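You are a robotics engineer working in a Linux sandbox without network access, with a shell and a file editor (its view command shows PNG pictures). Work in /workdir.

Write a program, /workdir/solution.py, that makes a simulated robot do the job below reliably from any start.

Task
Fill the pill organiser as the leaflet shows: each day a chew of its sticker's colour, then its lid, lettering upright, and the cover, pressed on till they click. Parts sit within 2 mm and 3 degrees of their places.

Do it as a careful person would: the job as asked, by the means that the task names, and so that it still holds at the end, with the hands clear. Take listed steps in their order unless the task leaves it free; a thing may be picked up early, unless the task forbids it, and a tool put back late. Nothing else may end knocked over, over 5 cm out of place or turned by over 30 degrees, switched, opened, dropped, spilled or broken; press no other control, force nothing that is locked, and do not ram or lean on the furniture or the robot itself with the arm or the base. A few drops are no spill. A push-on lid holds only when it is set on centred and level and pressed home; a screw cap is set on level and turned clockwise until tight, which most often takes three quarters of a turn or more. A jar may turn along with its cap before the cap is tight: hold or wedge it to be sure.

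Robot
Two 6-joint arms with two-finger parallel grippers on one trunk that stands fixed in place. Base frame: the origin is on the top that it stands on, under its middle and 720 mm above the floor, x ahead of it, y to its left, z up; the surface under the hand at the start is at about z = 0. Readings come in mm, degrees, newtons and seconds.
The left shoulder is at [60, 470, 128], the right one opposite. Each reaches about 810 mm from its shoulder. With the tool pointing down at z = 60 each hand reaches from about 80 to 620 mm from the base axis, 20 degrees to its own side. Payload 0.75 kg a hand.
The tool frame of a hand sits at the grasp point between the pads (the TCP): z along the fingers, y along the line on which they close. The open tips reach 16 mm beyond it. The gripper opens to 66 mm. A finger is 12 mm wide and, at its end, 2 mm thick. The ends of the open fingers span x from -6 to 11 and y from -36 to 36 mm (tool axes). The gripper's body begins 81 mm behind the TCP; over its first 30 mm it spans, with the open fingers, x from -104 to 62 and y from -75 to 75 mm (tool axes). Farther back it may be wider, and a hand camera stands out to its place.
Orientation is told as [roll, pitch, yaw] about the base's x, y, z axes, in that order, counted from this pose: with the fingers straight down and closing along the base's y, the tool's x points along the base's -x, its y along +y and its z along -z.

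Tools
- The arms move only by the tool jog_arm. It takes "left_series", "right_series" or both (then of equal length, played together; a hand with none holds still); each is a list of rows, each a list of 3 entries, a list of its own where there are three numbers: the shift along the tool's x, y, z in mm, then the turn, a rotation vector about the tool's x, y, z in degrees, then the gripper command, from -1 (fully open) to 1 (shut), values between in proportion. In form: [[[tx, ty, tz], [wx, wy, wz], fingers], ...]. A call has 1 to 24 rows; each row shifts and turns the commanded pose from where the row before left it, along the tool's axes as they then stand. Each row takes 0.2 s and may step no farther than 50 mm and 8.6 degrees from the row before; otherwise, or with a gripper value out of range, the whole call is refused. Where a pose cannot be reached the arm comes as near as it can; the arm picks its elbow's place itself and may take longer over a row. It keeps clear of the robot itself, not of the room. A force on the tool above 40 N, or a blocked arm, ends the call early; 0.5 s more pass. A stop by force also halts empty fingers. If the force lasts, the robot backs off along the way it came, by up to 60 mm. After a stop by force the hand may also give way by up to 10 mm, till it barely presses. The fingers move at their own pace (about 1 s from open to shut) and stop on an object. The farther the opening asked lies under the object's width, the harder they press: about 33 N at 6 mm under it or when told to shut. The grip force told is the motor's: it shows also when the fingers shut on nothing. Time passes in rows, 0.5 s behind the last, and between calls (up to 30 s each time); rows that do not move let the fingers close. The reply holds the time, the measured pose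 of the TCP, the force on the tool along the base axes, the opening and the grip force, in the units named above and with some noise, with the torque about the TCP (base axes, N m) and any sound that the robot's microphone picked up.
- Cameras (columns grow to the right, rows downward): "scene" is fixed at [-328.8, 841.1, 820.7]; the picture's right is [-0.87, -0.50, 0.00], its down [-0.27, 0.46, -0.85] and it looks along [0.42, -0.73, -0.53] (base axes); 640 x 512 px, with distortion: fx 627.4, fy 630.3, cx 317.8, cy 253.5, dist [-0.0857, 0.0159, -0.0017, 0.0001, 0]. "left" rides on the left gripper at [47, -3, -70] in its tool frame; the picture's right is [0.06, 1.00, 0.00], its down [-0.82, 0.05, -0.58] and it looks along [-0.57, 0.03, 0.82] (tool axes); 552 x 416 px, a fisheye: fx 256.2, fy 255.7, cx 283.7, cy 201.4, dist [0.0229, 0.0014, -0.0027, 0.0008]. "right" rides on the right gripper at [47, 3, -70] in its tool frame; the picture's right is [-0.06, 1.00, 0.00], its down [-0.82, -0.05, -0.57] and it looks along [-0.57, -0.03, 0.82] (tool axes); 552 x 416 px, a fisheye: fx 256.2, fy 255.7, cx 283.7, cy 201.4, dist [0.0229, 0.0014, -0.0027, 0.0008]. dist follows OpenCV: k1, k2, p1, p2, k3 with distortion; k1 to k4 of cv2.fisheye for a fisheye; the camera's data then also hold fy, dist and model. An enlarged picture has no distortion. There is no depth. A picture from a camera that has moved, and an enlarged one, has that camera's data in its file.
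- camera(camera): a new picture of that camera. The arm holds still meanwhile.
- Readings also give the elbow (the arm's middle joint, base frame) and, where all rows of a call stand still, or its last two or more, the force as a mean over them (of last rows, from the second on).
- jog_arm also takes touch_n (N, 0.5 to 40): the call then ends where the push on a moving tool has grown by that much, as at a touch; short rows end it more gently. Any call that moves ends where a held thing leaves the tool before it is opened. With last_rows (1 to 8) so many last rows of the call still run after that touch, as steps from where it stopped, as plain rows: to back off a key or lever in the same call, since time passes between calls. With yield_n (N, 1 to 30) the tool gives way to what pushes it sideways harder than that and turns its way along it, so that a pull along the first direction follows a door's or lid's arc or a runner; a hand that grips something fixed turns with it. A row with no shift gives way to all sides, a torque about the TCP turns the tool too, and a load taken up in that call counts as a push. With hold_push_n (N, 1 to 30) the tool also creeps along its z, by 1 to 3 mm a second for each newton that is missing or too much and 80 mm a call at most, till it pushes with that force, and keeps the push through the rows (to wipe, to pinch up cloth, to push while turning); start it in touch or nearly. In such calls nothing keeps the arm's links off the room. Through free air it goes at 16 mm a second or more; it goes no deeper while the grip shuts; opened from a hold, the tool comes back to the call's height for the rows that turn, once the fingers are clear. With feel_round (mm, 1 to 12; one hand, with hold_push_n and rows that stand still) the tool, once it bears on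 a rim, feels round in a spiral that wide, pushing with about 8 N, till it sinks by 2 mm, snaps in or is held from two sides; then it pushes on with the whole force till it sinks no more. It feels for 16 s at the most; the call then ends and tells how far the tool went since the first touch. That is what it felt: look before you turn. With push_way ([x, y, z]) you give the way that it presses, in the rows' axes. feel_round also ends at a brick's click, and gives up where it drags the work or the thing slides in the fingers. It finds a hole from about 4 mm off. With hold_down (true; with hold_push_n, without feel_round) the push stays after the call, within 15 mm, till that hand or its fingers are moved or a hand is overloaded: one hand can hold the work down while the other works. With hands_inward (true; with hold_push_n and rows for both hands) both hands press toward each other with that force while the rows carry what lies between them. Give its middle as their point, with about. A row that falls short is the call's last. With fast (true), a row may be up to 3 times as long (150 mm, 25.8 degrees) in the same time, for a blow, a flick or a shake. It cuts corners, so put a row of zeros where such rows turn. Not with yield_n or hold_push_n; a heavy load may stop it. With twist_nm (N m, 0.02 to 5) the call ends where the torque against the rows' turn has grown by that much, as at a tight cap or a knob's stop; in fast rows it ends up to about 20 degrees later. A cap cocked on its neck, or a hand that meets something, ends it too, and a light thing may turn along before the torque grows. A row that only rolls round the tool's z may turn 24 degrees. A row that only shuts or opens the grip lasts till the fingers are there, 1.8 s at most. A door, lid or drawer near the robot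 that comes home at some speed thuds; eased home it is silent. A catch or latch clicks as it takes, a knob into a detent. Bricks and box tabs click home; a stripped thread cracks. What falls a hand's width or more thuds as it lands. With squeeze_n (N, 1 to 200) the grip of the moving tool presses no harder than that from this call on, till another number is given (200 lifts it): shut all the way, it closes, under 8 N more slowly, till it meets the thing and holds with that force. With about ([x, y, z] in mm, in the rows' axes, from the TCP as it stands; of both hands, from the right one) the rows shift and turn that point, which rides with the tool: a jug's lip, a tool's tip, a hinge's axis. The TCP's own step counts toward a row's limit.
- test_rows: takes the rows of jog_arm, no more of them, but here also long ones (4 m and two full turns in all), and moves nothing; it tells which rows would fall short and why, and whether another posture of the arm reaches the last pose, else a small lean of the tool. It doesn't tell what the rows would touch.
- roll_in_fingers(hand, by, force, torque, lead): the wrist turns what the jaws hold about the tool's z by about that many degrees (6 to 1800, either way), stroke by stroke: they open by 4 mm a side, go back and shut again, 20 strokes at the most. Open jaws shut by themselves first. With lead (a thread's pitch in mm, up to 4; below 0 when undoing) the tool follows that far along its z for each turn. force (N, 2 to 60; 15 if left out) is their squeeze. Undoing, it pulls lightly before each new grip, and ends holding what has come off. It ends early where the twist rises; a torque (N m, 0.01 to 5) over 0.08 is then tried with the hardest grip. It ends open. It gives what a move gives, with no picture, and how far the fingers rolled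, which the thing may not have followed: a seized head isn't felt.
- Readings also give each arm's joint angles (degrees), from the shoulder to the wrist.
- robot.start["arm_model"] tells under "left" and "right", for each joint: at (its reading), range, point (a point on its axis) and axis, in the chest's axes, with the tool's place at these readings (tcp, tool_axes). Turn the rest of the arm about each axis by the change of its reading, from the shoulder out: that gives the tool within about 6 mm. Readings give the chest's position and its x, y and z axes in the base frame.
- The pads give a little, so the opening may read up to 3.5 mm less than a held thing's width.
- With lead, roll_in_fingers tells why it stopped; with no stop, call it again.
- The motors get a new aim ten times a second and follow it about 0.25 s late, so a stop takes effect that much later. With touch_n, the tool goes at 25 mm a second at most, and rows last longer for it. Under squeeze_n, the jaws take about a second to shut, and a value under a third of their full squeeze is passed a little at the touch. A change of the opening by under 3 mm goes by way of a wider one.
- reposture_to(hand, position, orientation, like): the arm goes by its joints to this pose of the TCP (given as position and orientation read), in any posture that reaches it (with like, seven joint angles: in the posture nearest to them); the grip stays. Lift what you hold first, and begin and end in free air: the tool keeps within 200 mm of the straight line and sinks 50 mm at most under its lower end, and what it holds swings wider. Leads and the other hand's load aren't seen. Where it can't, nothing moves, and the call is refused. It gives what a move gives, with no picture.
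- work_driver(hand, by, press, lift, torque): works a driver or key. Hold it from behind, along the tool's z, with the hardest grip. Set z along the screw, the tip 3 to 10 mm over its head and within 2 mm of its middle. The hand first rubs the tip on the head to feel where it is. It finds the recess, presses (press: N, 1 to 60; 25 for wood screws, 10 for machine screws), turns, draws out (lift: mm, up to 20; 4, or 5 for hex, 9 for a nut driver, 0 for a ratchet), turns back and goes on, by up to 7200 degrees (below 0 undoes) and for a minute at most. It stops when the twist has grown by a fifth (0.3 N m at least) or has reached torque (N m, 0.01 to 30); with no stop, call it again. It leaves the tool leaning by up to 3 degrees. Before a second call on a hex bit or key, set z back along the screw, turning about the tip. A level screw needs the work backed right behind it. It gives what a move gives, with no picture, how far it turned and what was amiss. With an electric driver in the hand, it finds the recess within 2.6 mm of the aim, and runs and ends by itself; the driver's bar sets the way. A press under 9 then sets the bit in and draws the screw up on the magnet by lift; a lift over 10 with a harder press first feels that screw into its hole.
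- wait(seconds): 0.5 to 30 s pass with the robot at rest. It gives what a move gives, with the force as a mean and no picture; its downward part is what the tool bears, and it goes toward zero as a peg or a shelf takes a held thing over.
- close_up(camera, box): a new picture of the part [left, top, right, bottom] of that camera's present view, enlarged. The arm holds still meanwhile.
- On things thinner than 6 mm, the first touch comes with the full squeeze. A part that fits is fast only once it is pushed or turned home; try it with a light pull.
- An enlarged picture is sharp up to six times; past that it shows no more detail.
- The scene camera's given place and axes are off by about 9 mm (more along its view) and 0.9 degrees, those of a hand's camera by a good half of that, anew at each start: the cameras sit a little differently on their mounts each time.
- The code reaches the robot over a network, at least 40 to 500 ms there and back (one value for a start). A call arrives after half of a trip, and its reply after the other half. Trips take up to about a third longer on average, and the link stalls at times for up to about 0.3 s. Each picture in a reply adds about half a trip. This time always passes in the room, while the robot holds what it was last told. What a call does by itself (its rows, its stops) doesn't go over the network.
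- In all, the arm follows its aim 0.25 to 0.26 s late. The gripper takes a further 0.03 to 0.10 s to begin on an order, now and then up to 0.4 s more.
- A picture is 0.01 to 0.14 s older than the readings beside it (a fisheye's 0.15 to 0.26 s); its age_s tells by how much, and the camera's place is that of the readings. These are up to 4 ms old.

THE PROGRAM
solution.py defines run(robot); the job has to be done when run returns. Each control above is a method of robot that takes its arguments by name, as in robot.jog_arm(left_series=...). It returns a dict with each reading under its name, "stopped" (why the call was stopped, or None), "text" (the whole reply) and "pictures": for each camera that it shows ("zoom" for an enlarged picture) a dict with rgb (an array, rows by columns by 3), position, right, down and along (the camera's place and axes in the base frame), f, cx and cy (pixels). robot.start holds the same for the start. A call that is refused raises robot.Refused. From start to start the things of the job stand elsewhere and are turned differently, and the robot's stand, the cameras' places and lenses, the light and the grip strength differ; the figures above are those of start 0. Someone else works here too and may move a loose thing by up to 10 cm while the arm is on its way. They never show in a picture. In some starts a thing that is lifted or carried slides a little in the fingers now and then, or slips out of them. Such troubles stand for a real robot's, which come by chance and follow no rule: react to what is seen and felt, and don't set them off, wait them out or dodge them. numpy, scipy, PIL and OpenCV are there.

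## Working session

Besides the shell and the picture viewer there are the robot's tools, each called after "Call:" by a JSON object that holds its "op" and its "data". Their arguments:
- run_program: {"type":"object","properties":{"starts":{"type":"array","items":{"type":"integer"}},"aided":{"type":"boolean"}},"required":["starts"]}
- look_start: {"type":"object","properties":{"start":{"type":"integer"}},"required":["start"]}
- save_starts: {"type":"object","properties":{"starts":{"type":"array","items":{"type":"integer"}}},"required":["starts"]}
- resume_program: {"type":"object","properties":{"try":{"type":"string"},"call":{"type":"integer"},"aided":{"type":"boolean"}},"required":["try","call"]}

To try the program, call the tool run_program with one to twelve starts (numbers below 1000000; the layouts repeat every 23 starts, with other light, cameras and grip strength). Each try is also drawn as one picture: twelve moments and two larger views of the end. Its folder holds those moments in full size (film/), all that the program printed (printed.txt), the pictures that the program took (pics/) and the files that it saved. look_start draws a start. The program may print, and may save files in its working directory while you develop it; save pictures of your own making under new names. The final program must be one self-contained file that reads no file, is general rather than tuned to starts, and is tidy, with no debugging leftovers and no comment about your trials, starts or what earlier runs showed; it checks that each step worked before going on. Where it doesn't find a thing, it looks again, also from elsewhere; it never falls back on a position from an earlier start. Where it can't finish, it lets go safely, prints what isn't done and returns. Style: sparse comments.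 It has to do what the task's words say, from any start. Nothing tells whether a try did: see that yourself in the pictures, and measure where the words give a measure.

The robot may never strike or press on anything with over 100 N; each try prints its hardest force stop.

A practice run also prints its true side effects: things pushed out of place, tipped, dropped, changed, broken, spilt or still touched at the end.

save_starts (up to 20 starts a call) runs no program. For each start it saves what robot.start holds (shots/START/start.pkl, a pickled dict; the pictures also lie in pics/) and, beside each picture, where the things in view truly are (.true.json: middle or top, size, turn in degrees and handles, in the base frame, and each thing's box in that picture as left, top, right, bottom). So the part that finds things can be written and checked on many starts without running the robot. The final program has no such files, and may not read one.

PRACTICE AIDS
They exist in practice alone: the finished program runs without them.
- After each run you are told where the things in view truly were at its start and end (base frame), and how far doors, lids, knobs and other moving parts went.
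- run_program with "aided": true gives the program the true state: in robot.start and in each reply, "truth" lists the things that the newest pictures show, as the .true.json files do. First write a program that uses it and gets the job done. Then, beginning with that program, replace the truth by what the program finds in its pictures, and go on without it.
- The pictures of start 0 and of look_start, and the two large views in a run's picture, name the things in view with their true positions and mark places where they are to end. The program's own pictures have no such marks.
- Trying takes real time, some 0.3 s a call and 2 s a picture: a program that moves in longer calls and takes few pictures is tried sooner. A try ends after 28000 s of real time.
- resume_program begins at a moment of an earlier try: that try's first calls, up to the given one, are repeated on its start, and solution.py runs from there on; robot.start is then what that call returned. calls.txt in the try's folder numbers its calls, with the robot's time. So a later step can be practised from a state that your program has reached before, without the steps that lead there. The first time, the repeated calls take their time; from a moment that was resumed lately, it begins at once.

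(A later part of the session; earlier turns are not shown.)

View /workdir/tmp/a.png

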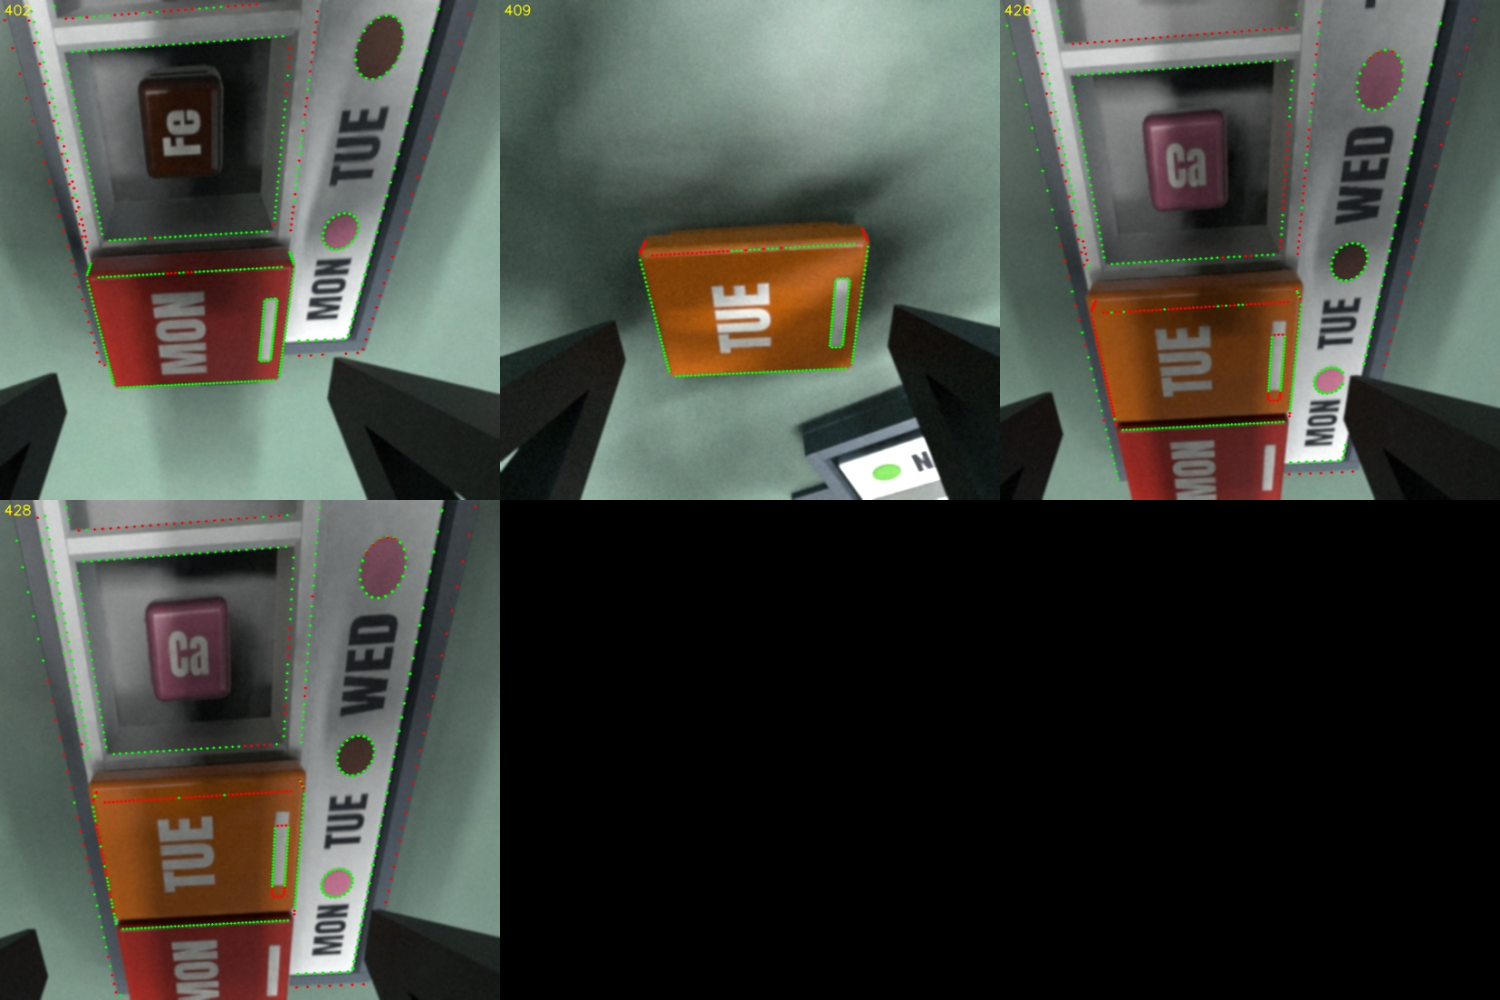

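```bash
cd /workdir && cat src/10_geom.py src/30_eye.py
```

```text
"""Fills the weekly pill organiser: a chew for each day, the seven lids, then the clear cover.

Lengths are in mm, angles in radians, poses are 4 x 4 matrices. Every part is found with the hand
cameras and placed by comparing it with the organiser in one and the same picture.
"""
import collections
import contextlib
import itertools

import cv2
import numpy as np
from scipy import ndimage
from scipy.spatial.transform import Rotation

DEG = np.pi / 180
DOWN = np.diag([-1.0, 1.0, -1.0])
DAYS = ["Monday", "Tuesday", "Wednesday", "Thursday", "Friday", "Saturday", "Sunday"]


class Trouble(Exception):
    """A step did not work out."""


class Stop(Trouble):
    """The robot ended a move early."""


class Impasse(Exception):
    """The job cannot be taken further."""


# ---------------------------------------------------------------- poses

def turn(vector):
    return cv2.Rodrigues(np.array(vector, float))[0]


def pose(place=(0, 0, 0), axes=None):
    T = np.eye(4)
    T[:3, 3] = place
    if axes is not None:
        T[:3, :3] = axes
    return T


def flat(x, y, z=0.0, yaw=0.0):
    return pose((x, y, z), turn((0, 0, yaw)))


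def inv(T):
    return pose(-T[:3, :3].T @ T[:3, 3], T[:3, :3].T)


def apply(T, points):
    return np.asarray(points, float) @ T[:3, :3].T + T[:3, 3]


def step(v):
    return pose(v[:3], turn(v[3:]))


def unstep(T):
    return np.r_[T[:3, 3], Rotation.from_matrix(T[:3, :3]).as_rotvec()]


def raised(T, height):
    return pose((0, 0, height)) @ T


def heading(T):
    return np.arctan2(T[1, 0] - T[0, 1], T[0, 0] + T[1, 1])


def levelled(T):
    return flat(*T[:3, 3], heading(T))


def wrap(angle, period=2 * np.pi):
    return (angle + period / 2) % period - period / 2


def apart(a, b):
    """The level distance and the turn between two poses."""
    return np.linalg.norm((a - b)[:2, 3]), abs(wrap(heading(a) - heading(b)))


def unit(v):
    return v / (np.linalg.norm(v, axis=-1, keepdims=True) + 1e-12)


def square_up(axes):
    u, _, v = np.linalg.svd(np.array(axes, float).T)
    return u @ v


def spread(shift, angle):
    """Standard deviations of a pose, given in mm and degrees."""
    return np.r_[np.broadcast_to(shift, 3), np.broadcast_to(angle, 3) * DEG]


# ---------------------------------------------------------------- pictures

def sample(image, at):
    at = at.astype(np.float32)
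    return cv2.remap(image, at[..., 0], at[..., 1], cv2.INTER_LINEAR, borderMode=cv2.BORDER_REPLICATE)


class Eye:
    """A picture with its lens, the camera's place and the solids that block its view."""

    def __init__(self, picture):
        self.rgb = cv2.GaussianBlur(picture["rgb"].astype(np.float32), (0, 0), 0.9)
        self.grey = self.rgb.mean(2)
        self.size = np.array(self.rgb.shape[1::-1])
        self.focal = np.array([picture["f"], picture.get("fy", picture["f"])])
        self.centre = np.array([picture["cx"], picture["cy"]]) - 0.5
        self.model, self.dist = picture.get("model"), picture.get("dist")
        self.place = pose(picture["position"], square_up([picture[k] for k in ("right", "down", "along")]))
        self.blockers = np.zeros((0, 6, 4))

    def project(self, X):
        k = self.dist
        if self.model == "fisheye":
            r = np.hypot(X[..., 0], X[..., 1]) + 1e-9
            t = np.arctan2(r, X[..., 2])
            t = t * (1 + k[0] * t ** 2 + k[1] * t ** 4 + k[2] * t ** 6 + k[3] * t ** 8)
            return X[..., :2] * (t / r)[..., None] * self.focal + self.centre
        a = X[..., :2] / np.maximum(X[..., 2:], 1e-3)
        if self.model:
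            r2 = np.minimum((a ** 2).sum(-1, keepdims=True), 1.5)
            a = a * (1 + k[0] * r2 + k[1] * r2 ** 2)
        return a * self.focal + self.centre

    def shows(self, X, margin=4):
        at = self.project(X)
        inside = (at > margin).all(-1) & (at < self.size - 1 - margin).all(-1)
        return inside & (X[..., 2] > 0.5 * np.linalg.norm(X, axis=-1))

    def colours(self, points):
        """The colours at these points of the room, and whether each is in view."""
        X = apply(inv(self.place), np.reshape(points, (-1, 3)))
        at = self.project(X)
        seen = self.shows(X)
        if self.model == "fisheye":
            seen &= np.hypot(*(at - self.centre).T) < 268
        seen[seen] = ~hidden(X[seen], np.zeros(3), self.blockers)
        shape = np.shape(points)[:-1]
        rgb = sample(self.rgb, at.reshape(-1, shape[-1], 2))
        return rgb.reshape(*shape, 3), seen.reshape(shape)

    def tint(self, colour, ground):
        """How far each pixel leans from the ground's hue toward the colour, whatever the shade."""
        ground = unit(np.asarray(ground, float))
        way = unit(colour - (colour @ ground) * ground)
        lean = self.rgb @ way / (np.linalg.norm(self.rgb, axis=2) + 12)
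        return (150 * lean / (unit(colour) @ way) + 40).clip(0, 255).astype(np.float32)

    def haze(self, inside, outside):
        """The mix of colours that best tells the one set of samples from the other."""
        inside, outside = np.log(inside + 10), np.log(outside + 10)
        step_in = np.median(inside, 0) - np.median(outside, 0)
        way = np.linalg.solve(np.cov(inside.T) + np.cov(outside.T) + 0.03 ** 2 * np.eye(3), step_in)
        level = (np.log(cv2.GaussianBlur(self.rgb, (0, 0), 0.8) + 10) - np.median(outside, 0)) @ way
        return (110 * level / (step_in @ way + 1e-9) + 60).clip(0, 255).astype(np.float32)


class Fit:
    """Moves a shape till its edges lie on those of a picture. Poses are in the camera's frame."""

    def __init__(self, eye, shape, guess, sigma, reach, pivot=(0, 0, 0), tint=None, blockers=None):
        self.eye, self.shape, self.pivot, self.tint = eye, shape, np.array(pivot, float), tint
        self.blockers = eye.blockers if blockers is None else blockers
        self.pose, self.info, self.share, self.count, self.score = guess, np.zeros((6, 6)), 0.0, 0, 0
        self.scale = eye.focal[0] / np.linalg.norm(apply(guess, pivot))
        prior, v, about = np.diag(1 / np.square(sigma)), np.zeros(6), pose(pivot)
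        first = int(np.clip(reach * self.scale, 4, 60))
        for stage, span in enumerate([first] + [s for s in (16, 8) if s < 0.7 * first] + [5, 3, 3]):
            edges, seen, normal, weight, shift = self.search(span, stage == 0)
            if (weight > 0).sum() < 8:
                return
            width = max(0.5, 0.15 * span)
            for k in range(6):
                miss, slope = self.misses(edges, seen, normal)
                odd = (miss - shift) / (2 * width) if k == 0 else miss / width
                w = weight / (1 + odd ** 2) ** 2
                self.info = (slope.T * w) @ slope
                v = v + np.linalg.solve(self.info + prior, slope.T @ (w * miss) - prior @ v)
                self.pose = guess @ about @ step(v) @ inv(about)
        self.edges, self.agree = edges, (weight > 0) & (np.abs(miss) < max(1.0, 0.25 * self.scale))
        self.count, self.share = int(self.agree.sum()), np.average(self.agree, weights=edges[:, 10])
        self.score = (self.agree - 0.4) @ edges[:, 10]

    def misses(self, edges, seen, normal):
        X = apply(self.pose, edges[:, :3])
        at = self.eye.project(X)
        pull = np.stack([((self.eye.project(X + 0.01 * axis) - at) * normal).sum(1) * 100
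                         for axis in self.pose[:3, :3].T], 1)
        return ((seen - at) * normal).sum(1), np.c_[pull, np.cross(edges[:, :3] - self.pivot, pull)]

    def search(self, span, coarse):
        eye, R = self.eye, self.pose[:3, :3]
        edges = self.shape(inv(self.pose)[:3, 3])
        X = apply(self.pose, edges[:, :3])
        keep = eye.shows(X) & ~hidden(X, np.zeros(3), self.blockers)
        edges, X = edges[keep], X[keep]
        if len(edges) < 8:
            return edges, None, None, np.zeros(0), None
        at = eye.project(X)
        along = unit(eye.project(X + 0.1 * edges[:, 3:6] @ R.T) - at)
        normal = along[:, ::-1] * [1, -1]
        normal *= np.sign(((eye.project(X + 0.1 * edges[:, 6:9] @ R.T) - at) * normal).sum(1) + 1e-12)[:, None]
        offsets = np.arange(-span - 1, span + 1.1, 0.5)
        across, tinted = at[:, None] + offsets[:, None] * normal[:, None], edges[:, 11] == TINT

        def profile(image):
            return np.mean([sample(image, across + a * along[:, None]) for a in (-1.5, 0, 1.5)], 0)

        level = np.where(tinted[:, None], profile(self.tint), profile(eye.grey)) if tinted.any() else profile(eye.grey)
        rise = (level[:, 3:-1] - level[:, 1:-3]) * edges[:, 9:10]
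        contrast = 4 * rise / (level[:, 4:] + level[:, :-4] + 20)
        if span <= 3 and tinted.any():
            # The tint tells which edge it is, but the step in plain colour tells better where it lies.
            rgb = profile(eye.rgb)[tinted]
            rise[tinted] = change = np.linalg.norm(rgb[:, 3:-1] - rgb[:, 1:-3], axis=2)
            contrast[tinted] = contrast[tinted].max(1, keepdims=True) * change / (change.max(1, keepdims=True) + 1e-6)
        score, offsets, rows = np.sqrt(contrast.clip(0, 0.4)), offsets[2:-2], np.arange(len(edges))
        shift, width = np.zeros(len(edges)), 0.7 * span
        if coarse:
            grid = np.stack(np.meshgrid(*[np.linspace(-span, span, min(2 * span + 1, 49))] * 2), -1).reshape(-1, 2)
            grid = grid[np.hypot(*grid.T) <= span]
            column = np.rint(2 * (grid @ normal.T + span)).astype(int).clip(0, len(offsets) - 1)
            votes = ndimage.gaussian_filter1d(score, 1.5 + 0.1 * span, axis=1)[rows, column] @ edges[:, 10]
            shift, width = normal @ grid[votes.argmax()], 2.5 + 0.15 * span
        peak = (rise[:, 1:-1] >= rise[:, :-2]) & (rise[:, 1:-1] > rise[:, 2:]) & (contrast[:, 1:-1] > 0.03)
        merit = peak * score[:, 1:-1] * np.exp(-0.5 * ((offsets[1:-1] - shift[:, None]) / width) ** 2)
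        best = merit.argmax(1) + 1
        a, b, c = (rise[rows, best + k] for k in (-1, 0, 1))
        found = offsets[best] + (0.25 * (a - c) / np.minimum(a - 2 * b + c, -1e-6)).clip(-0.5, 0.5)
        weight = (merit.max(1) > 0.02) * edges[:, 10] * (contrast[rows, best] / 0.15).clip(0, 1)
        return edges, at + found[:, None] * normal, normal, weight, shift


class Lettering:
    """The print on a part's top, kept from a clear view to find the part again where its outline is hidden."""

    def __init__(self, eye, kind, place):
        self.top, self.pitch, self.scale = kind.top, kind.half.min() / 36, 1.0
        self.grid = plan_grid((0, 0), np.round(0.68 * kind.half), self.pitch, kind.top)
        self.marks = self.read(eye, place, self.grid)
        # Light and blur differ between pictures, so any mix of these counts as the same print.
        x, y, marks = self.grid[..., 0], self.grid[..., 1], self.marks
        forms = [marks, cv2.GaussianBlur(marks, (0, 0), 1), cv2.GaussianBlur(marks, (0, 0), 2), marks ** 2]
        shades = [x ** 0, x, y, x * x, x * y, y * y]
        self.shades = np.linalg.qr(np.reshape(shades, (6, -1)).T)[0]
        self.forms = np.linalg.qr(np.reshape(shades + forms + [marks * x, marks * y], (12, -1)).T)[0]

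    def read(self, eye, place, grid):
        return sample(eye.rgb, eye.project(apply(place, grid * (self.scale, self.scale, 1)))).min(2)

    def match(self, eye, guess, sigma, reach):
        """The part's pose in the camera's frame, and how alike the print looks there."""
        wide = plan_grid((0, 0), self.grid[-1, -1, :2] + reach, self.pitch, self.top)
        about, starts = pose((0, 0, self.top)), []
        for yaw in np.arange(-2, 3) * sigma[5]:
            turned = flat(0, 0, 0, yaw)
            likeness = cv2.matchTemplate(self.read(eye, guess @ turned, wide), self.marks, cv2.TM_CCOEFF_NORMED)
            shift = wide[np.unravel_index(likeness.argmax(), likeness.shape)] - self.grid[0, 0]
            starts.append((likeness.max(), unstep(turned @ pose(shift))))
        v, prior = max(starts, key=lambda start: start[0])[1], np.diag(1 / np.square(sigma))

        def unlike(v):
            found = self.read(eye, guess @ about @ step(v) @ inv(about), self.grid).ravel()
            found = unit(found - self.shades @ (found @ self.shades))
            return found - self.forms @ (found @ self.forms)

        for _ in range(8):
            miss = unlike(v)
            slope = np.stack([(unlike(v + d) - unlike(v - d)) / (2 * d.max()) for d in np.diag(spread(0.1, 0.6))], 1)
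            weight = 150 / (miss @ miss + 0.005)
            v = v - np.linalg.solve(weight * slope.T @ slope + prior, weight * slope.T @ miss + prior @ v)
        return guess @ about @ step(v) @ inv(about), 1 - miss @ miss
```

```bash
cd /workdir && cat src/35_find.py src/37_stray.py
```

```text
# ---------------------------------------------------------------- finding things

def chroma(rgb):
    """Hue as the angle and saturation as the length of a complex number."""
    r, g, b = np.moveaxis(rgb, -1, 0)
    return (r - (g + b) / 2 + 0.866j * (g - b)) / (np.max(rgb, axis=-1) + 10)


def vivid(rgb):
    """The typical colour of the more saturated half of the samples."""
    saturation = np.abs(chroma(rgb))
    return np.median(rgb[saturation >= np.median(saturation)], 0)


def dull(rgb):
    saturation = np.abs(chroma(rgb))
    return np.median(rgb[saturation <= np.median(saturation)], 0)


def hue_name(hues, rgb, within=16):
    off = {name: abs(wrap(np.angle(chroma(rgb), deg=True) - hue, 360)) for name, hue in hues.items()}
    name = min(off, key=off.get)
    return name if off[name] < within else None


def plan_grid(centre, half, pitch, z):
    """Points of a level plane; rows run along x and columns along y."""
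    half = np.broadcast_to(half, 2)
    x, y = (c + np.arange(-h, h + pitch / 2, pitch) for c, h in zip(centre, half))
    return np.stack(np.broadcast_arrays(x[:, None], y[None], float(z)), -1)


def footprint(points, place, half, margin=0.0):
    local = apply(inv(levelled(place)), points)
    return (np.abs(local[..., :2]) < np.add(half, margin)).all(-1)


def box_mean(image, weight, yaw, pitch, x, y):
    """For each place of a plan, the weighted mean over a box turned by yaw, and how much of it counted."""
    reach = int(np.hypot(np.abs(x).max(), np.abs(y).max()) / pitch + 1) * pitch
    local = apply(flat(0, 0, 0, -yaw), plan_grid((0, 0), reach, pitch, 0))
    kernel = np.prod([((high - low + pitch) / 2 - np.abs(local[..., k] - (low + high) / 2)).clip(0, pitch)
                      for k, (low, high) in enumerate((x, y))], 0).astype(np.float32)
    total, share = (cv2.filter2D(a.astype(np.float32), -1, kernel / kernel.sum(), borderType=cv2.BORDER_CONSTANT)
                    for a in (image * weight, weight))
    return total / np.maximum(share, 1e-3), share


def peaks(scores, grid, yaws, count, apart):
    found, scores = [], np.array(scores)
    for _ in range(count):
        k, i, j = np.unravel_index(scores.argmax(), scores.shape)
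        found.append((scores[k, i, j], flat(*grid[i, j, :2], 0, yaws[k])))
        scores[:, np.linalg.norm(grid - grid[i, j], axis=2) < apart] = -np.inf
    return found


def organiser_guesses(eye):
    """Places where a ladder of thin pale walls shows, both ways round."""
    grid = plan_grid(eye.place[:2, 3], 330, 2, RIM)
    rgb, seen = eye.colours(grid)
    light = np.log(rgb.min(2) + 10)
    ridge = (light - cv2.GaussianBlur(light, (0, 0), 2.5)).clip(-0.2, 0.2) * seen
    yaws, scores = np.arange(0, 180, 2) * DEG, []
    for yaw in yaws:
        x, y, _ = np.moveaxis(np.abs(apply(flat(0, 0, 0, -yaw), plan_grid((0, 0), 136, 2, 0))), -1, 0)
        walls = ((np.abs(x - 22) < 2) + 2 * (np.abs(y % PITCH - PITCH / 2) < 2)) * (x < 24) * (y < 128)
        scores.append(cv2.filter2D(ridge, -1, walls.astype(np.float32), borderType=cv2.BORDER_CONSTANT))
    return [place @ flat(0, 0, 0, half_turn) @ pose((-CELL_X, 0, 0))
            for _, place in peaks(scores, grid, yaws, 3, 20) for half_turn in (0, np.pi)]


def slide_along(eye, fit, sigma):
    """The cells look alike, so the fit is tried a cell or two further each way."""
    return max((Fit(eye, organiser_edges, fit.pose @ pose((0, k * PITCH, 0)), sigma, 8, fit.pivot) for k in range(-2, 3)),
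               key=lambda other: other.score)


def first_sight(eyes):
    """A picture that shows the whole organiser, and its fit."""
    for eye in eyes:
        fits = [Fit(eye, organiser_edges, inv(eye.place) @ guess, spread(12, 3), 8, (0, 0, 20)) for guess in organiser_guesses(eye)]
        fit = slide_along(eye, max(fits, key=lambda fit: fit.score), spread(12, 3))
        if fit.score > 330 and fit.share > 0.85:
            return eye, fit
    return None


def white_balance(eyes, organiser):
    """A camera's colour cast, from the organiser's white strip."""
    casts = []
    for eye in eyes:
        rgb, seen = eye.colours(apply(organiser, patch((-38, -21), (-125, 125), 16, 30)))
        if seen.sum() > 100:
            rgb = rgb[seen]
            casts.append(unit(np.median(rgb[rgb.min(1) >= np.percentile(rgb.min(1), 60)], 0)))
    return np.median(casts, 0) * 3 ** 0.5 if casts else np.ones(3, np.float32)


def sticker_colour(eyes, organiser, day):
    votes = dict.fromkeys(CHEW.hues, 0)
    for eye in eyes:
        rgb, seen = eye.colours(apply(organiser, sticker(day) + patch((-2.5, 2.5), (-2.5, 2.5), 0, 5)))
        if seen.all():
            votes[hue_name(CHEW.hues, vivid(rgb), 180)] += abs(chroma(vivid(rgb))) * sharpness(eye, organiser @ pose(sticker(day)))
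    return max(votes, key=votes.get)


def sharpness(eye, place):
    """How good a view the picture has of a place: 1 from 300 mm straight above."""
    ray = place[:3, 3] - eye.place[:3, 3]
    return (300 * ray[2] / (ray @ ray)) ** 2


def ground_chroma(eye):
    """The table's hue, taken from the ground below the camera."""
    rgb, seen = eye.colours(plan_grid(eye.place[:2, 3], 1.2 * eye.place[2, 3], eye.place[2, 3] / 25, 0))
    values = chroma(rgb[seen])
    near = np.abs(values[:, None] - values[None, ::5]) < 0.04
    return values[near[:, (near.sum(0) * (np.abs(values[::5]) + 0.02).clip(0, 0.12)).argmax()]].mean()


def bare(rgb, ground):
    """Whether a colour is the table's, in sun or shade."""
    tone = chroma(rgb)
    lean = np.real((tone - ground) * np.exp(-2j * np.pi / 3))
    return (lean > -0.5 * np.real(ground * np.exp(-2j * np.pi / 3))) & (np.abs(tone - ground) < 0.17)


class Part:
    def __init__(self, kind, name, place, weight=1.0):
        self.kind, self.name, self.place, self.weight = kind, name, place, weight
        self.hold = self.grip = self.lettering = None

    def __str__(self):
        return f"{self.name} {self.kind.name}"

    def colours(self, eye, place):
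        """The colours on the part's top and round it, if it is at that place."""
        (x, y), top = self.kind.half, self.kind.top
        inside, seen = eye.colours(apply(place, patch((-0.8 * x, 0.8 * x), (-0.75 * y, 0.75 * y), top, 15)))
        outside, around = eye.colours(apply(place, frame(-x - 12, x + 12, -y - 12, y + 12, top / 2, 2)[:, :3]))
        if seen.sum() < 20 or around.sum() < 8:
            raise Trouble(f"the {self} is out of view")
        return inside[seen], outside[around]


def paleness(rgb):
    return rgb.min(-1) / (rgb.max(-1) + 10)


def bar_side(eye, place):
    """The lid's pose with its white bar on the right side."""
    ends = []
    for side in (1, -1):
        strips = apply(place, [patch((-6 * side, 6 * side), ((y - 0.7) * side, (y + 0.7) * side), LID_TOP, 4)
                               for y in np.arange(-22, -16, 0.75)])
        pale = paleness(eye.colours(strips)[0]).mean(1)
        ends.append(pale[1:-1].max() - pale[-1])
    return place @ flat(0, 0, 0, np.pi * (ends[1] > ends[0]))


def spot_parts(eye):
    """The chews and lids that a wide picture shows standing on the table."""
    height = eye.place[2, 3]
    pitch = np.clip(height / 220, 0.7, 1.5)
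    grid = plan_grid(eye.place[:2, 3], 1.6 * height, pitch, 12)
    rgb, seen = eye.colours(grid)
    ground = ground_chroma(eye)
    strength, table = np.abs(chroma(rgb) - ground), bare(rgb, ground)
    labels, _ = ndimage.label(ndimage.binary_opening(ndimage.binary_fill_holes(seen & (strength > 0.19))))
    found = []
    for number, box in enumerate(ndimage.find_objects(labels), 1):
        box = tuple(slice(max(s.start - int(9 / pitch), 0), s.stop + int(9 / pitch)) for s in box)
        blob = labels[box] == number
        if not 120 < blob.sum() * pitch ** 2 < 3500 or not seen[box][ndimage.binary_dilation(blob)].all():
            continue
        away = ndimage.distance_transform_edt(~blob) * pitch
        ring = (away > 3) & (away < 9) & seen[box]
        core = blob & (strength[box] > 0.5 * np.percentile(strength[box][blob], 80))
        points = grid[box][core][:, :2].astype(np.float32)
        (x, y), size, angle = cv2.minAreaRect(points)
        slant = np.hypot(*((x, y) - eye.place[:2, 3])) / height
        for kind in (CHEW, LID):
            excess = np.sort(size) - 2 * kind.half
            name = hue_name(kind.hues, vivid(rgb[box][core]))
            solid = cv2.contourArea(cv2.convexHull(points)) > 0.7 * np.prod(size) < 2.3 * blob.sum() * pitch ** 2
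            if name and solid and ((excess > -6) & (excess < 5 + 11 * slant)).all() and table[box][ring].mean() > 0.35:
                place = flat(x, y, 0, (angle + 90 * (size[0] > size[1])) * DEG)
                place[:2, 3] += (place[:2, 3] - eye.place[:2, 3]) / height * (3 if kind is CHEW else 1)
                if kind is LID:
                    place = bar_side(eye, place)
                found.append(Part(kind, name, place, table[box][ring].mean() * sharpness(eye, place)))
    return found


def spot_cover(eyes, taken):
    """The place where the table looks hazy over the cover's size, if there is one."""
    grid = plan_grid((300, 0), (400, 700), 4, COVER_TOP - 3)
    total, weight = np.zeros(grid.shape[:2]), np.zeros(grid.shape[:2])
    for eye in eyes:
        rgb, seen = eye.colours(grid)
        tone = chroma(rgb) - ground_chroma(eye)
        near = seen * (np.abs(tone) < 0.2) * (eye.place[2, 3] / np.linalg.norm(grid - eye.place[:3, 3], axis=2)) ** 4
        total += near * np.real(tone * np.exp(-1j * 265 * DEG)).clip(-0.1, 0.1)
        weight += near
    counted = (weight > 0.1) & ~footprint(grid, taken, (47, 139), 8)
    haze, yaws, scores = total / (weight + 1e-6), np.arange(0, 180, 3) * DEG, []
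    for yaw in yaws:
        steps = []
        for side in (1, -1):
            for inner, outer in [((sorted((6 * side, 24 * side)), y), (sorted((34 * side, 46 * side)), y))
                                 for y in ((-125, 0), (0, 125))] + [
                                (((-22, 22), sorted((100 * side, 126 * side))), ((-22, 22), sorted((139 * side, 160 * side))))]:
                (within, a), (beyond, b) = (box_mean(haze, counted, yaw, 4, *box) for box in (inner, outer))
                steps.append((within - beyond) * (3 * np.minimum(a, b)).clip(0, 1))
        scores.append(np.mean(steps, 0) + 2 * np.min(steps, 0))
    return [Part(COVER, "clear", place @ flat(0, 0, 0, np.pi / 2), 5 * score)
            for score, place in peaks(scores, grid, yaws, 1, 60) if score > 0.03]



# ---------------------------------------------------------------- fallen parts

WAYS = np.c_[np.cos(np.arange(24) * np.pi / 12), np.sin(np.arange(24) * np.pi / 12)]
ROUNDING = 1.6


def patches(eye, part, rgb, points, twins):
    """Labels the patches of the part's colour, leaving out what is seen of known things of like colour."""
    tone = chroma(rgb) * np.exp(-1j * DEG * part.kind.hues[part.name])
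    mask = (np.abs(np.angle(tone, deg=True)) < (18 if part.kind is CHEW else 13)) & (np.abs(tone) > 0.23)
    mask[mask] = ~hidden(points[mask], eye.place[:3, 3], twins)
    mask = ndimage.binary_opening(mask, iterations=2)
    return ndimage.label(ndimage.binary_dilation(mask, iterations=3))[0] * mask


def stray_spots(eye, part, twins, organiser):
    """Where a wide picture shows the part's colour on the table or the organiser, the nearest first."""
    grid = plan_grid(eye.place[:2, 3], 1.3 * eye.place[2, 3], 1, 0)
    rgb, seen = eye.colours(grid)
    labels, spots = patches(eye, part, rgb * seen[..., None], grid, twins), []
    ground = bare(rgb, ground_chroma(eye)) | footprint(grid, organiser, (75, 165))
    for number in range(1, labels.max() + 1):
        blob = labels == number
        if not 0.2 < blob.sum() / np.prod(2 * part.kind.half) < 4.5:
            continue
        if ground[ndimage.binary_dilation(blob, iterations=9) & ~blob].mean() > 0.3:
            spot = grid[blob].mean(0)
            spots.append(spot + (eye.place[:3, 3] - spot) * 12 / eye.place[2, 3])
    return sorted(spots, key=lambda spot: np.linalg.norm(spot - part.place[:3, 3]))


class Silhouette:
    """How far the part's colour reaches each way in an enlarged picture."""

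    def __init__(self, eye, part, twins):
        self.eye, self.twins = eye, twins
        pixels = np.moveaxis(np.indices(eye.size[::-1])[::-1], 0, -1)
        rays = np.dstack([(pixels - eye.centre) / eye.focal, np.ones(pixels.shape[:2])])
        labels = patches(eye, part, eye.rgb, apply(eye.place, 400 * rays), twins)
        rays = rays[labels == np.bincount(labels[labels > 0], minlength=2)[1:].argmax() + 1]
        self.found = len(rays) > 500
        if self.found:
            self.aim, reach = unit(eye.place[:3, :3] @ rays.mean(0)), rays[:, :2] @ WAYS.T
            self.reach, self.beyond = reach.max(0), rays[reach.argmax(0)] + np.c_[WAYS, np.zeros(len(WAYS))] / 100
            self.whole = np.ones(len(WAYS), bool)

    def allow_for(self, solids, middle):
        """Notes the ways in which something may hide the rest of the part."""
        eye = self.eye
        X, origin = self.beyond * apply(inv(eye.place), middle)[2], eye.place[:3, 3]
        self.whole = eye.shows(X) & ~(hidden(X, np.zeros(3), eye.blockers) | hidden(apply(eye.place, X), origin, solids)
                                      | hidden(apply(eye.place, 2 * X), origin, self.twins))

    def misses(self, points, upper, shift, fringe):
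        """The colour covers the upper face but for a fringe, and as much of the sides as is well lit."""
        X = apply(inv(self.eye.place), points)
        beyond = ((X[..., :2] / X[..., 2:]) @ WAYS.T - self.reach) * X[..., 2:] + ROUNDING + (shift @ WAYS.T)[:, None]
        whole, face = beyond.max(1), np.where(upper[..., None], beyond, -np.inf).max(1) - fringe
        return whole.clip(None, 0) + np.where(self.whole, 1, 0.15) * face.clip(0) + 0.03 * whole


def match_silhouettes(kind, views, solids, axes, middle, stiffness):
    """From each first guess, moves the part's shape into the silhouettes. Gives the best pose and its misfit."""
    plumb = np.r_[middle[:2], 0] + np.arange(max(middle[2] - 3, 1))[:, None] * (0, 0, 1)
    support = plumb[clearance(plumb, solids) <= 0, 2].max()
    shape, middles = vertices(kind.solid, ROUNDING) - kind.middle, np.tile(middle, (len(axes), 1))
    slack = np.zeros((len(axes), 2 * len(views) + 1))
    for view in views:
        view.allow_for(solids, middle)

    def misses(axes, middles, slack):
        points = shape @ axes.transpose(0, 2, 1) + middles[:, None]
        lowest = np.sort(points[..., 2], 1)[:, :4] - ROUNDING
        return np.hstack([view.misses(points, upper, slack[:, 2 * k:2 * k + 2], 0.4 * slack[:, -1:]) for k, view in enumerate(views)]
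                         + [0.7 * slack, 0.5 * (lowest - support), 3 * (lowest + 1.5).clip(None, 0)])

    damping = np.diag(np.r_[stiffness, np.ones(slack.shape[1])])
    for width in np.geomspace(4, 0.7, 16):
        up = axes[:, 2] * (np.abs(axes[:, 2]) == np.abs(axes[:, 2]).max(1, keepdims=True))
        upper = (up @ shape.T > 0) & (np.arange(len(shape)) < 8)
        miss = misses(axes, middles, slack)
        slope = 1e3 * np.stack([misses(axes @ turn(d[3:6]), middles + d[:3], slack + d[6:]) - miss
                                for d in 1e-3 * np.eye(len(damping))], 1)
        weighted = slope / (1 + (miss[:, None] / width) ** 2)
        v = np.linalg.solve(weighted @ slope.transpose(0, 2, 1) + damping, -weighted @ miss[..., None])[..., 0]
        axes, middles, slack = axes @ Rotation.from_rotvec(v[:, 3:6]).as_matrix(), middles + v[:, :3], slack + v[:, 6:]
    misfit = np.log1p(misses(axes, middles, slack) ** 2).sum(1) / len(views) / len(WAYS)
    best = misfit.argmin()
    return pose(middles[best], axes[best]) @ pose(-kind.middle), misfit[best]


def printed(kind, place, eyes):
    """Above zero if the part's top, at this pose, shows print; below zero if it shows blank."""
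    face, verdicts = apply(place, plan_grid((0, 0), np.round(kind.half - 2.6), 0.5, kind.top)), []
    for eye in eyes:
        rgb, seen = eye.colours(face)
        if (squareness := unit(eye.place[:3, 3] - place[:3, 3]) @ place[:3, 2]) > 0.15 and seen.mean() > 0.7:
            pale = paleness(rgb)
            marks = np.abs(pale - cv2.GaussianBlur(pale, (0, 0), 3))[seen]
            verdicts.append(squareness * np.clip(np.percentile(marks, 97) - 0.1, -0.1, 0.1))
    return sum(verdicts)


def lying_pose(part, eyes, twins, solids):
    """The pose of a part that lies anyhow, from enlarged pictures; None if they do not show it."""
    kind, views = part.kind, [view for eye in eyes if (view := Silhouette(eye, part, twins)).found]
    if len(views) < 2:
        return None
    across = np.array([np.eye(3) - np.outer(view.aim, view.aim) for view in views])
    middle = np.linalg.solve(across.sum(0), sum(a @ view.eye.place[:3, 3] for a, view in zip(across, views)))
    place, misfit = match_silhouettes(kind, views, solids, Rotation.random(200, 0).as_matrix(), middle, np.repeat((1, 60), 3))
    if misfit > 0.6:
        return None
    over = place @ pose(kind.middle, turn((np.pi, 0, 0))) @ pose(-kind.middle)
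    return max((place, over), key=lambda place: printed(kind, place, eyes) + 0.005 * place[:3, 2] @ part.place[:3, 2])
```

```bash
cd /workdir && cat src/40_arm.py src/50_world.py
```

```text
# ---------------------------------------------------------------- arms

JOINTS = [0, 1, 3, 4, 5, 6]
FRICTION = np.array([0.15, 0.65, 0.3, 0.17, 0.18, 0.22]) * DEG
JUDDER = np.array([0.04, 0.1, 0.12, 0.08, 0.1, 0.12]) * DEG
# What is learnt of an arm: joint offsets, sag of four joints, errors of the camera's mount and of the foot.
ARM_DOUBT = np.r_[np.array([1.2, 1.2, 1.5, 2, 2, 2]) * DEG, [0.002, 0.003, 0.01, 0.01],
                  spread(0.2, 0.4), spread(1.5, 0.15)]


class Arm:
    def __init__(self, robot, side):
        self.robot, self.side = robot, side
        start = robot.start
        model, chest = start["arm_model"][side], pose(start["chest position"], square_up(start["chest axes"]))
        self.zero = np.radians(model["at"])[JOINTS]
        self.limits = np.radians(model["range"])[JOINTS]
        self.points = apply(chest, model["point"])[JOINTS]
        self.axes = unit(np.array(model["axis"])[JOINTS] @ chest[:3, :3].T)
        self.tool = chest @ pose(model["tcp"], square_up(model["tool_axes"]))
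        self.shoulder = self.points[1]
        self.errors = np.zeros(len(ARM_DOUBT))
        self.lag, self.friction = np.zeros(6), FRICTION
        self.opening, self.white = 66.0, np.ones(3, np.float32)
        self.read(start)
        self.lens = Eye(start["pictures"][side])
        self.mount = self.told_mount = inv(self.chain(self.q)[0]) @ self.lens.place
        self.fingers_seen = 0.0

    def find_fingers(self, wide):
        """Corrects the camera's mount by where it sees the fingers, if they stand out better than before."""
        def fit(eye, guess, sigma, reach):
            return Fit(eye, lambda _: finger_edges(self.gap), guess, spread(sigma, 0.2), reach, TIP, blockers=eye.blockers[:0])

        rough = max((fit(wide, inv(self.told_mount) @ pose((0, 0, z)), 5, 9) for z in (-8, 0, 8)), key=lambda fit: fit.share)
        fine = fit(self.look(apply(self.hand, [(4, -45, 16), (4, 45, 16), (4, 0, -10)])), rough.pose, 2, 2)
        if fine.share > self.fingers_seen:
            self.mount, self.fingers_seen = inv(fine.pose), fine.share

    def chain(self, q):
        """The tool's pose for these joint angles, and each joint's axis and place."""
        R, t, axes, points = np.eye(3), np.zeros(3), [], []
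        for axis, point, angle in zip(self.axes, self.points, q - self.zero):
            axes.append(R @ axis)
            points.append(R @ point + t)
            r = turn(axis * angle)
            t, R = t + R @ (point - r @ point), R @ r
        return pose(t, R) @ self.tool, np.array(axes), np.array(points)

    def true(self, q, errors=None):
        """Where the hand really is when the joints read q."""
        errors = self.errors if errors is None else errors
        T, axes, points = self.chain(q)
        weights = [(2, 6, points[1:3].mean(0)), (3, 8, points[2:5:2].mean(0)), (5, 10, (points[4] + T[:3, 3]) / 2)]
        load = np.zeros(6)
        for joints, newtons, at in weights:
            arm = at - points[:joints]
            load[:joints] += newtons / 1000 * (arm[:, 0] * axes[:joints, 1] - arm[:, 1] * axes[:joints, 0])
        return step(errors[16:]) @ self.chain(q + errors[:6] + np.r_[0, errors[6:10], 0] * load)[0]

    def jacobian(self, q, point):
        _, axes, points = self.chain(q)
        return np.vstack([np.cross(axes, point - points).T, axes.T])

    def solve(self, target, q, model=None):
        """Joint readings near q that put the hand at the target, or None."""
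        q = np.array(q)
        for _ in range(25):
            T = (model or self.true)(q)
            miss = np.r_[target[:3, 3] - T[:3, 3], unstep(target @ inv(T))[3:]]
            if np.abs(miss * [1, 1, 1, 200, 200, 200]).max() < 0.02:
                return q
            change = np.linalg.solve(self.jacobian(q, T[:3, 3]) + 1e-9 * np.eye(6), miss)
            q += change * min(1, 0.35 / np.abs(change).max())
            q[2] = max(q[2], 0.01)
        return None

    def posture(self, target, elbow=12 * DEG):
        """The elbow-up posture for a pose, or None where it is out of reach."""
        wrist = apply(target, (0, 0, -200)) - self.shoulder
        if np.linalg.norm(wrist) > 625:
            return None
        bend = 2 * np.arccos(min(np.linalg.norm(wrist) / 606, 0.97))
        rise = np.arctan2(wrist[2], np.hypot(*wrist[:2]))
        swing = np.arctan2(wrist[1], wrist[0]) * np.sign(self.axes[0, 2])
        q = np.array([swing, 79 * DEG - rise - bend / 2, bend, 0, np.pi / 2 + rise - bend / 2, 0])
        rest = inv(self.chain(q)[0]) @ target
        q[5] = heading(rest) * np.sign(self.axes[5] @ self.tool[:3, 2])
        q = self.solve(target, q)
        if q is None:
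            return None
        q[5] = wrap(q[5])
        inside = (q > self.limits[:, 0] + 4 * DEG).all() and (q < self.limits[:, 1] - 4 * DEG).all()
        return q if inside and q[2] > elbow and abs(q[3]) < 80 * DEG else None

    def read(self, reply):
        name = self.side + "_"
        told = pose(reply[name + "position"],
                    Rotation.from_euler("xyz", reply[name + "orientation"], degrees=True).as_matrix() @ DOWN)
        self.q = self.refined(told, np.radians(reply[name + "joint angles"])[JOINTS])
        self.gap, self.clicked = reply[name + "finger_gap"], "snap" in str(reply.get("heard"))

    def refined(self, told, q):
        """Joint angles made finer by the told pose, which has more digits."""
        T = self.chain(q)[0]
        weight = 1 / spread(0.07, 0.04)
        J = self.jacobian(q, T[:3, 3]) * weight[:, None]
        miss = np.r_[told[:3, 3] - T[:3, 3], unstep(told @ inv(T))[3:]] * weight
        return q + np.linalg.solve(J.T @ J + np.eye(6) / (0.3 * DEG) ** 2, J.T @ miss)

    @property
    def hand(self):
        return self.true(self.q)

    def camera(self, q=None, errors=None):
        errors = self.errors if errors is None else errors
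        slant = pose(TIP) @ step(errors[10:16]) @ pose(-TIP)
        return self.true(self.q if q is None else q, errors) @ slant @ self.mount

    def rows(self, commands):
        poses = [self.chain(q)[0] for q in [self.q + self.lag] + commands]
        steps = [unstep(inv(a) @ b) for a, b in zip(poses, poses[1:])]
        return [[v[:3].tolist(), np.degrees(v[3:]).tolist(), 1 - self.opening / 33] for v in steps]

    def jog(self, rows, **options):
        try:
            reply = self.robot.jog_arm(**{self.side + "_series": rows}, **options)
        except self.robot.Refused as refusal:
            raise Trouble(f"a move of the {self.side} arm was refused: {refusal}") from refusal
        self.read(reply)
        if reply["stopped"]:
            self.lag = np.zeros(6)
            raise Stop(f"the {self.side} arm was stopped: {reply['stopped']}")

    def follow(self, path):
        """Plays joint angles; each joint is led by its friction in the way it goes."""
        for first in range(0, len(path), 24):
            start, last, lead, commands = self.q, self.q, self.lag, []
            for q in path[first:first + 24]:
                going = np.abs(q - last) > 0.015 * DEG
                lead, last = np.where(going, np.sign(q - last) * self.friction, lead), np.where(going, q, last)
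                commands.append(last + lead)
            self.jog(self.rows(commands))
            self.note_lag(start, lead, commands[-1], 1.0)

    def nudge(self, q):
        """A small move. Half of the lead is taken back at its end, so that no joint creeps on later."""
        start, going = self.q, np.abs(q - self.q) > 0.015 * DEG
        q, lead = np.where(going, q, start), np.where(going, np.sign(q - start) * self.friction, self.lag)
        self.jog(self.rows([q + lead] * 3 + [q + lead / 2] * 2))
        short = np.clip((q - self.q) * np.sign(lead), -0.3 * DEG, 0.3 * DEG)
        self.friction = np.clip(self.friction + 0.15 * short * going, 0.4 * FRICTION, 1.6 * FRICTION)
        self.note_lag(start, lead, q + lead / 2, 0.5)

    def note_lag(self, start, lead, command, share):
        slid = (self.q - start) * np.sign(lead) > 0.1 * DEG
        self.lag = np.where(slid, share * np.sign(lead) * self.friction, np.clip(command - self.q, -self.friction, self.friction))

    def straight(self, q, target, stride):
        start = self.true(q)
        swing = unstep(inv(start) @ target)[3:]
        count = int(max(np.linalg.norm(target[:3, 3] - start[:3, 3]) / stride, np.linalg.norm(swing) / (6 * DEG))) + 1
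        path = []
        for share in np.arange(1, count + 1) / count:
            q = self.solve(pose(start[:3, 3] + share * (target[:3, 3] - start[:3, 3]),
                                start[:3, :3] @ turn(swing * share)), q)
            if q is None:
                raise Trouble(f"the {self.side} arm does not reach")
            path.append(q)
        return path

    def sweep(self, q, goal):
        """A way by the joints, in strides that the rows allow."""
        poses = [self.chain(q + (goal - q) * s)[0] for s in np.linspace(0, 1, 9)]
        steps = np.array([unstep(inv(a) @ b) for a, b in zip(poses, poses[1:])])
        count = int(8 * max(np.linalg.norm(steps[:, :3], axis=1).max() / 36,
                            np.linalg.norm(steps[:, 3:], axis=1).max() / (7.2 * DEG))) + 1
        return [q + (goal - q) * k / count for k in range(1, count + 1)]

    def run(self, path):
        """Follows a path and slows down at its end."""
        if path:
            before = path[-2] if len(path) > 1 else self.q
            self.follow(path[:-1] + [before + (path[-1] - before) * share for share in (0.6, 0.87, 0.97, 1)])

    def move(self, target, stride=20):
        self.run(self.straight(self.q, target, stride))

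    def route(self, target, height):
        """The way up to the tips' travelling height and across, and the way down to the target."""
        goal = self.posture(target, 4 * DEG)
        if goal is None:
            raise Trouble(f"the {self.side} arm does not reach")
        up, down = self.ascent(self.q, height), self.ascent(goal, height)
        out, back = ([path[-1]] + (self.aside(path[-1]) if np.abs(up[-1] - down[-1]).max() > 25 * DEG else [])
                     for path in (up, down))
        across = [self.ascent(q, height)[-1] for q in self.sweep(out[-1], back[-1])]
        return up[1:] + out[1:] + across + back[-2::-1], down[-2::-1]

    def ascent(self, q, height, stride=24):
        """Rises; at full stretch the hand also draws in toward the shoulder."""
        path = [q]
        while (lack := height - apply(T := self.true(path[-1]), TIP)[2]) > 1:
            inward = unit(np.r_[(self.shoulder - T[:3, 3])[:2], 0])
            for pull in (0, 0.25, 0.5, 0.85):
                q = self.solve(pose(inward * pull * stride + (0, 0, min(lack, stride))) @ T, path[-1])
                if q is not None and q[2] > min(14 * DEG, path[-1][2] - stride * DEG / 24) and abs(q[2] - path[-1][2]) < 15 * DEG:
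                    break
            else:
                break
            path.append(q)
        return path

    def aside(self, q):
        """Out from the shoulder or the trunk, to where the hand has room to turn."""
        hand = self.true(q)
        for centre, room in ((self.shoulder, 240), (np.zeros(3), 190)):
            away = (hand[:3, 3] - centre) * (1, 1, 0)
            if (lack := room - np.linalg.norm(away)) > 5:
                return self.straight(q, pose(lack * unit(away)) @ hand, 24)
        return []

    def travel(self, target, height, descend=True):
        across, down = self.route(target, height)
        self.run(across + down * descend)

    def lift(self, height):
        """Goes up, slowly at first."""
        slow = self.ascent(self.q, min(height, apply(self.hand, TIP)[2] + 14), 3)
        self.run(slow[1:] + self.ascent(slow[-1], height)[1:])

    def can_travel(self, target, height):
        """Whether the robot keeps clear of itself on the way there."""
        try:
            path = sum(self.route(target, height), [])
        except Trouble:
            return False
        rows = self.rows(path[::-(len(path) // 24 + 1)][::-1])
        return "short" not in self.robot.test_rows(**{self.side + "_series": rows})["text"]

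    def settle(self, target, point=TIP, within=0.7, slack=(0.8, 15, 25), tries=10):
        """Nudges the fewest joints that bring the point of the hand to its place in the target pose.

        slack weighs an error in height, a radian of tilt and a radian of yaw against a mm sideways.
        """
        weight = np.r_[1, 1, slack[0], slack[1], slack[1], slack[2]]
        for k in range(tries + 1):
            hand = self.hand
            at = apply(hand, point)
            miss = np.r_[apply(target, point) - at, unstep(target @ inv(hand))[3:]] * weight
            there = np.linalg.norm(miss) < within
            if (there and k) or k == tries:
                return np.linalg.norm(miss)
            J, choices = self.jacobian(self.q, at) * weight[:, None], []
            for used in list(itertools.product((0, 1), repeat=6))[1:]:
                part = J * used
                change = np.linalg.solve(part.T @ part + 3 ** 2 * np.eye(6), part.T @ miss)
                judder = JUDDER * np.where(change * self.lag > 0, 0.7, 1.2) * np.linalg.norm(part, axis=0)
                choices.append((np.sum((miss - J @ change) ** 2) + np.sum(judder ** 2), change))
            change = min(choices, key=lambda choice: choice[0])[1]
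            reach = np.abs(J @ change / weight * [1, 1, 1, 250, 250, 250]).max()
            self.nudge(self.q + change * (0 if there else min(0.9, 15 / reach)))

    def fingers(self, opening, squeeze=None):
        self.opening = float(np.clip(opening, 0, 66))
        self.jog(self.rows([self.q + self.lag] * 2), **({"squeeze_n": squeeze} if squeeze else {}))

    def press(self, force):
        """Pushes straight down, feeling round where it bears on a rim."""
        try:
            self.jog(self.rows([self.q + self.lag] * 3), hold_push_n=force, push_way=(-self.hand[2, :3]).tolist(), feel_round=3)
        except Stop:
            pass
        self.lag = np.zeros(6)

    def look(self, points=None):
        """A picture from the hand's camera, enlarged to the given points if there are any."""
        if points is None:
            eye = Eye(self.robot.camera(camera=self.side)["pictures"][self.side])
        else:
            at = self.lens.project(apply(inv(self.camera()), points))
            low, high = np.maximum(at.min(0), (60, 0)), np.minimum(at.max(0), self.lens.size - (60, 0))
            half = np.clip((high - low).max() / 2, 45, 150)
            middle = np.clip((low + high) / 2, half, self.lens.size - half)
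            box = [int(v) for v in np.r_[middle - half, middle + half]]
            eye = Eye(self.robot.close_up(camera=self.side, box=box)["pictures"]["zoom"])
        eye.rgb /= self.white
        eye.arm, eye.q, eye.place = self, self.q, self.camera()
        eye.blockers = carried(inv(eye.place) @ self.hand, finger_solids(self.gap), 0.7)
        return eye


# ---------------------------------------------------------------- self-calibration

class Reckoning:
    """Learns both arms' errors and the organiser's place from things seen standing on the table."""

    def __init__(self, arms, organiser):
        self.arms, self.sightings = arms, []
        self.first = np.r_[np.zeros(2 * len(ARM_DOUBT)), organiser[:2, 3], heading(organiser)]
        self.prior = np.diag(1 / np.r_[ARM_DOUBT, ARM_DOUBT, 40, 40, 10 * DEG] ** 2)
        self.state, self.info, self.pull = self.first, self.prior, np.zeros(len(self.first))
        self.solve()

    def own(self, arm):
        return self.arms.index(arm) * len(ARM_DOUBT) + np.arange(len(ARM_DOUBT))

    def solve(self):
        self.cov = np.linalg.inv(self.info)
        self.state = self.first + self.cov @ self.pull
        self.organiser = flat(*self.state[-3:-1], 0, self.state[-1])
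        for arm in self.arms:
            arm.errors = self.state[self.own(arm)]

    def linear(self, arm, q, seen, pivot, loose):
        """How far the sighting is off its place, and how that changes with the state."""
        def miss(state):
            found = arm.camera(q, state[self.own(arm)]) @ seen
            place = flat(*found[:2, 3], 0, heading(found)) if loose else flat(*state[-3:-1], 0, state[-1])
            return unstep(pose(-pivot) @ inv(place) @ found @ pose(pivot))
        now, slope = miss(self.state), np.zeros((6, len(self.state)))
        for k in [*self.own(arm), -3, -2, -1]:
            slope[:, k] = (miss(self.state + 1e-5 * np.eye(len(self.state))[k]) - now) / 1e-5
        return now, slope

    def learn(self, arm, q, fit, loose=False):
        noise = 2.5 * np.linalg.inv(fit.info + np.diag(1 / spread(50, 50) ** 2)) + np.diag(spread(0.6, 0.18) ** 2)
        sighting = (arm, q, fit.pose, fit.pivot, loose), noise
        if self.add(*sighting, gate=5):
            self.sightings.append(sighting)
            self.solve()
            return True
        return False

    def add(self, sighting, noise, gate=np.inf):
        rows = slice(2, 5) if sighting[-1] else slice(0, 6)
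        miss, slope = (a[rows] for a in self.linear(*sighting))
        noise = noise[rows, rows]
        if miss @ np.linalg.solve(noise + slope @ self.cov @ slope.T, miss) > gate ** 2 * len(miss):
            return False
        weighted = np.linalg.solve(noise, slope).T
        self.info = self.info + weighted @ slope
        self.pull = self.pull + weighted @ (slope @ (self.state - self.first) - miss)
        return True

    def rework(self):
        self.info, self.pull = self.prior, 0 * self.pull
        for sighting in self.sightings:
            self.add(*sighting)
        self.solve()

    def doubt(self, arm, q, place, pivot, loose=False):
        """The spread to expect of a thing's pose in the camera."""
        _, slope = self.linear(arm, q, inv(arm.camera(q)) @ place, np.array(pivot, float), loose)
        return np.sqrt(np.diag(slope @ self.cov @ slope.T) + spread(1.0, 0.3) ** 2)
```

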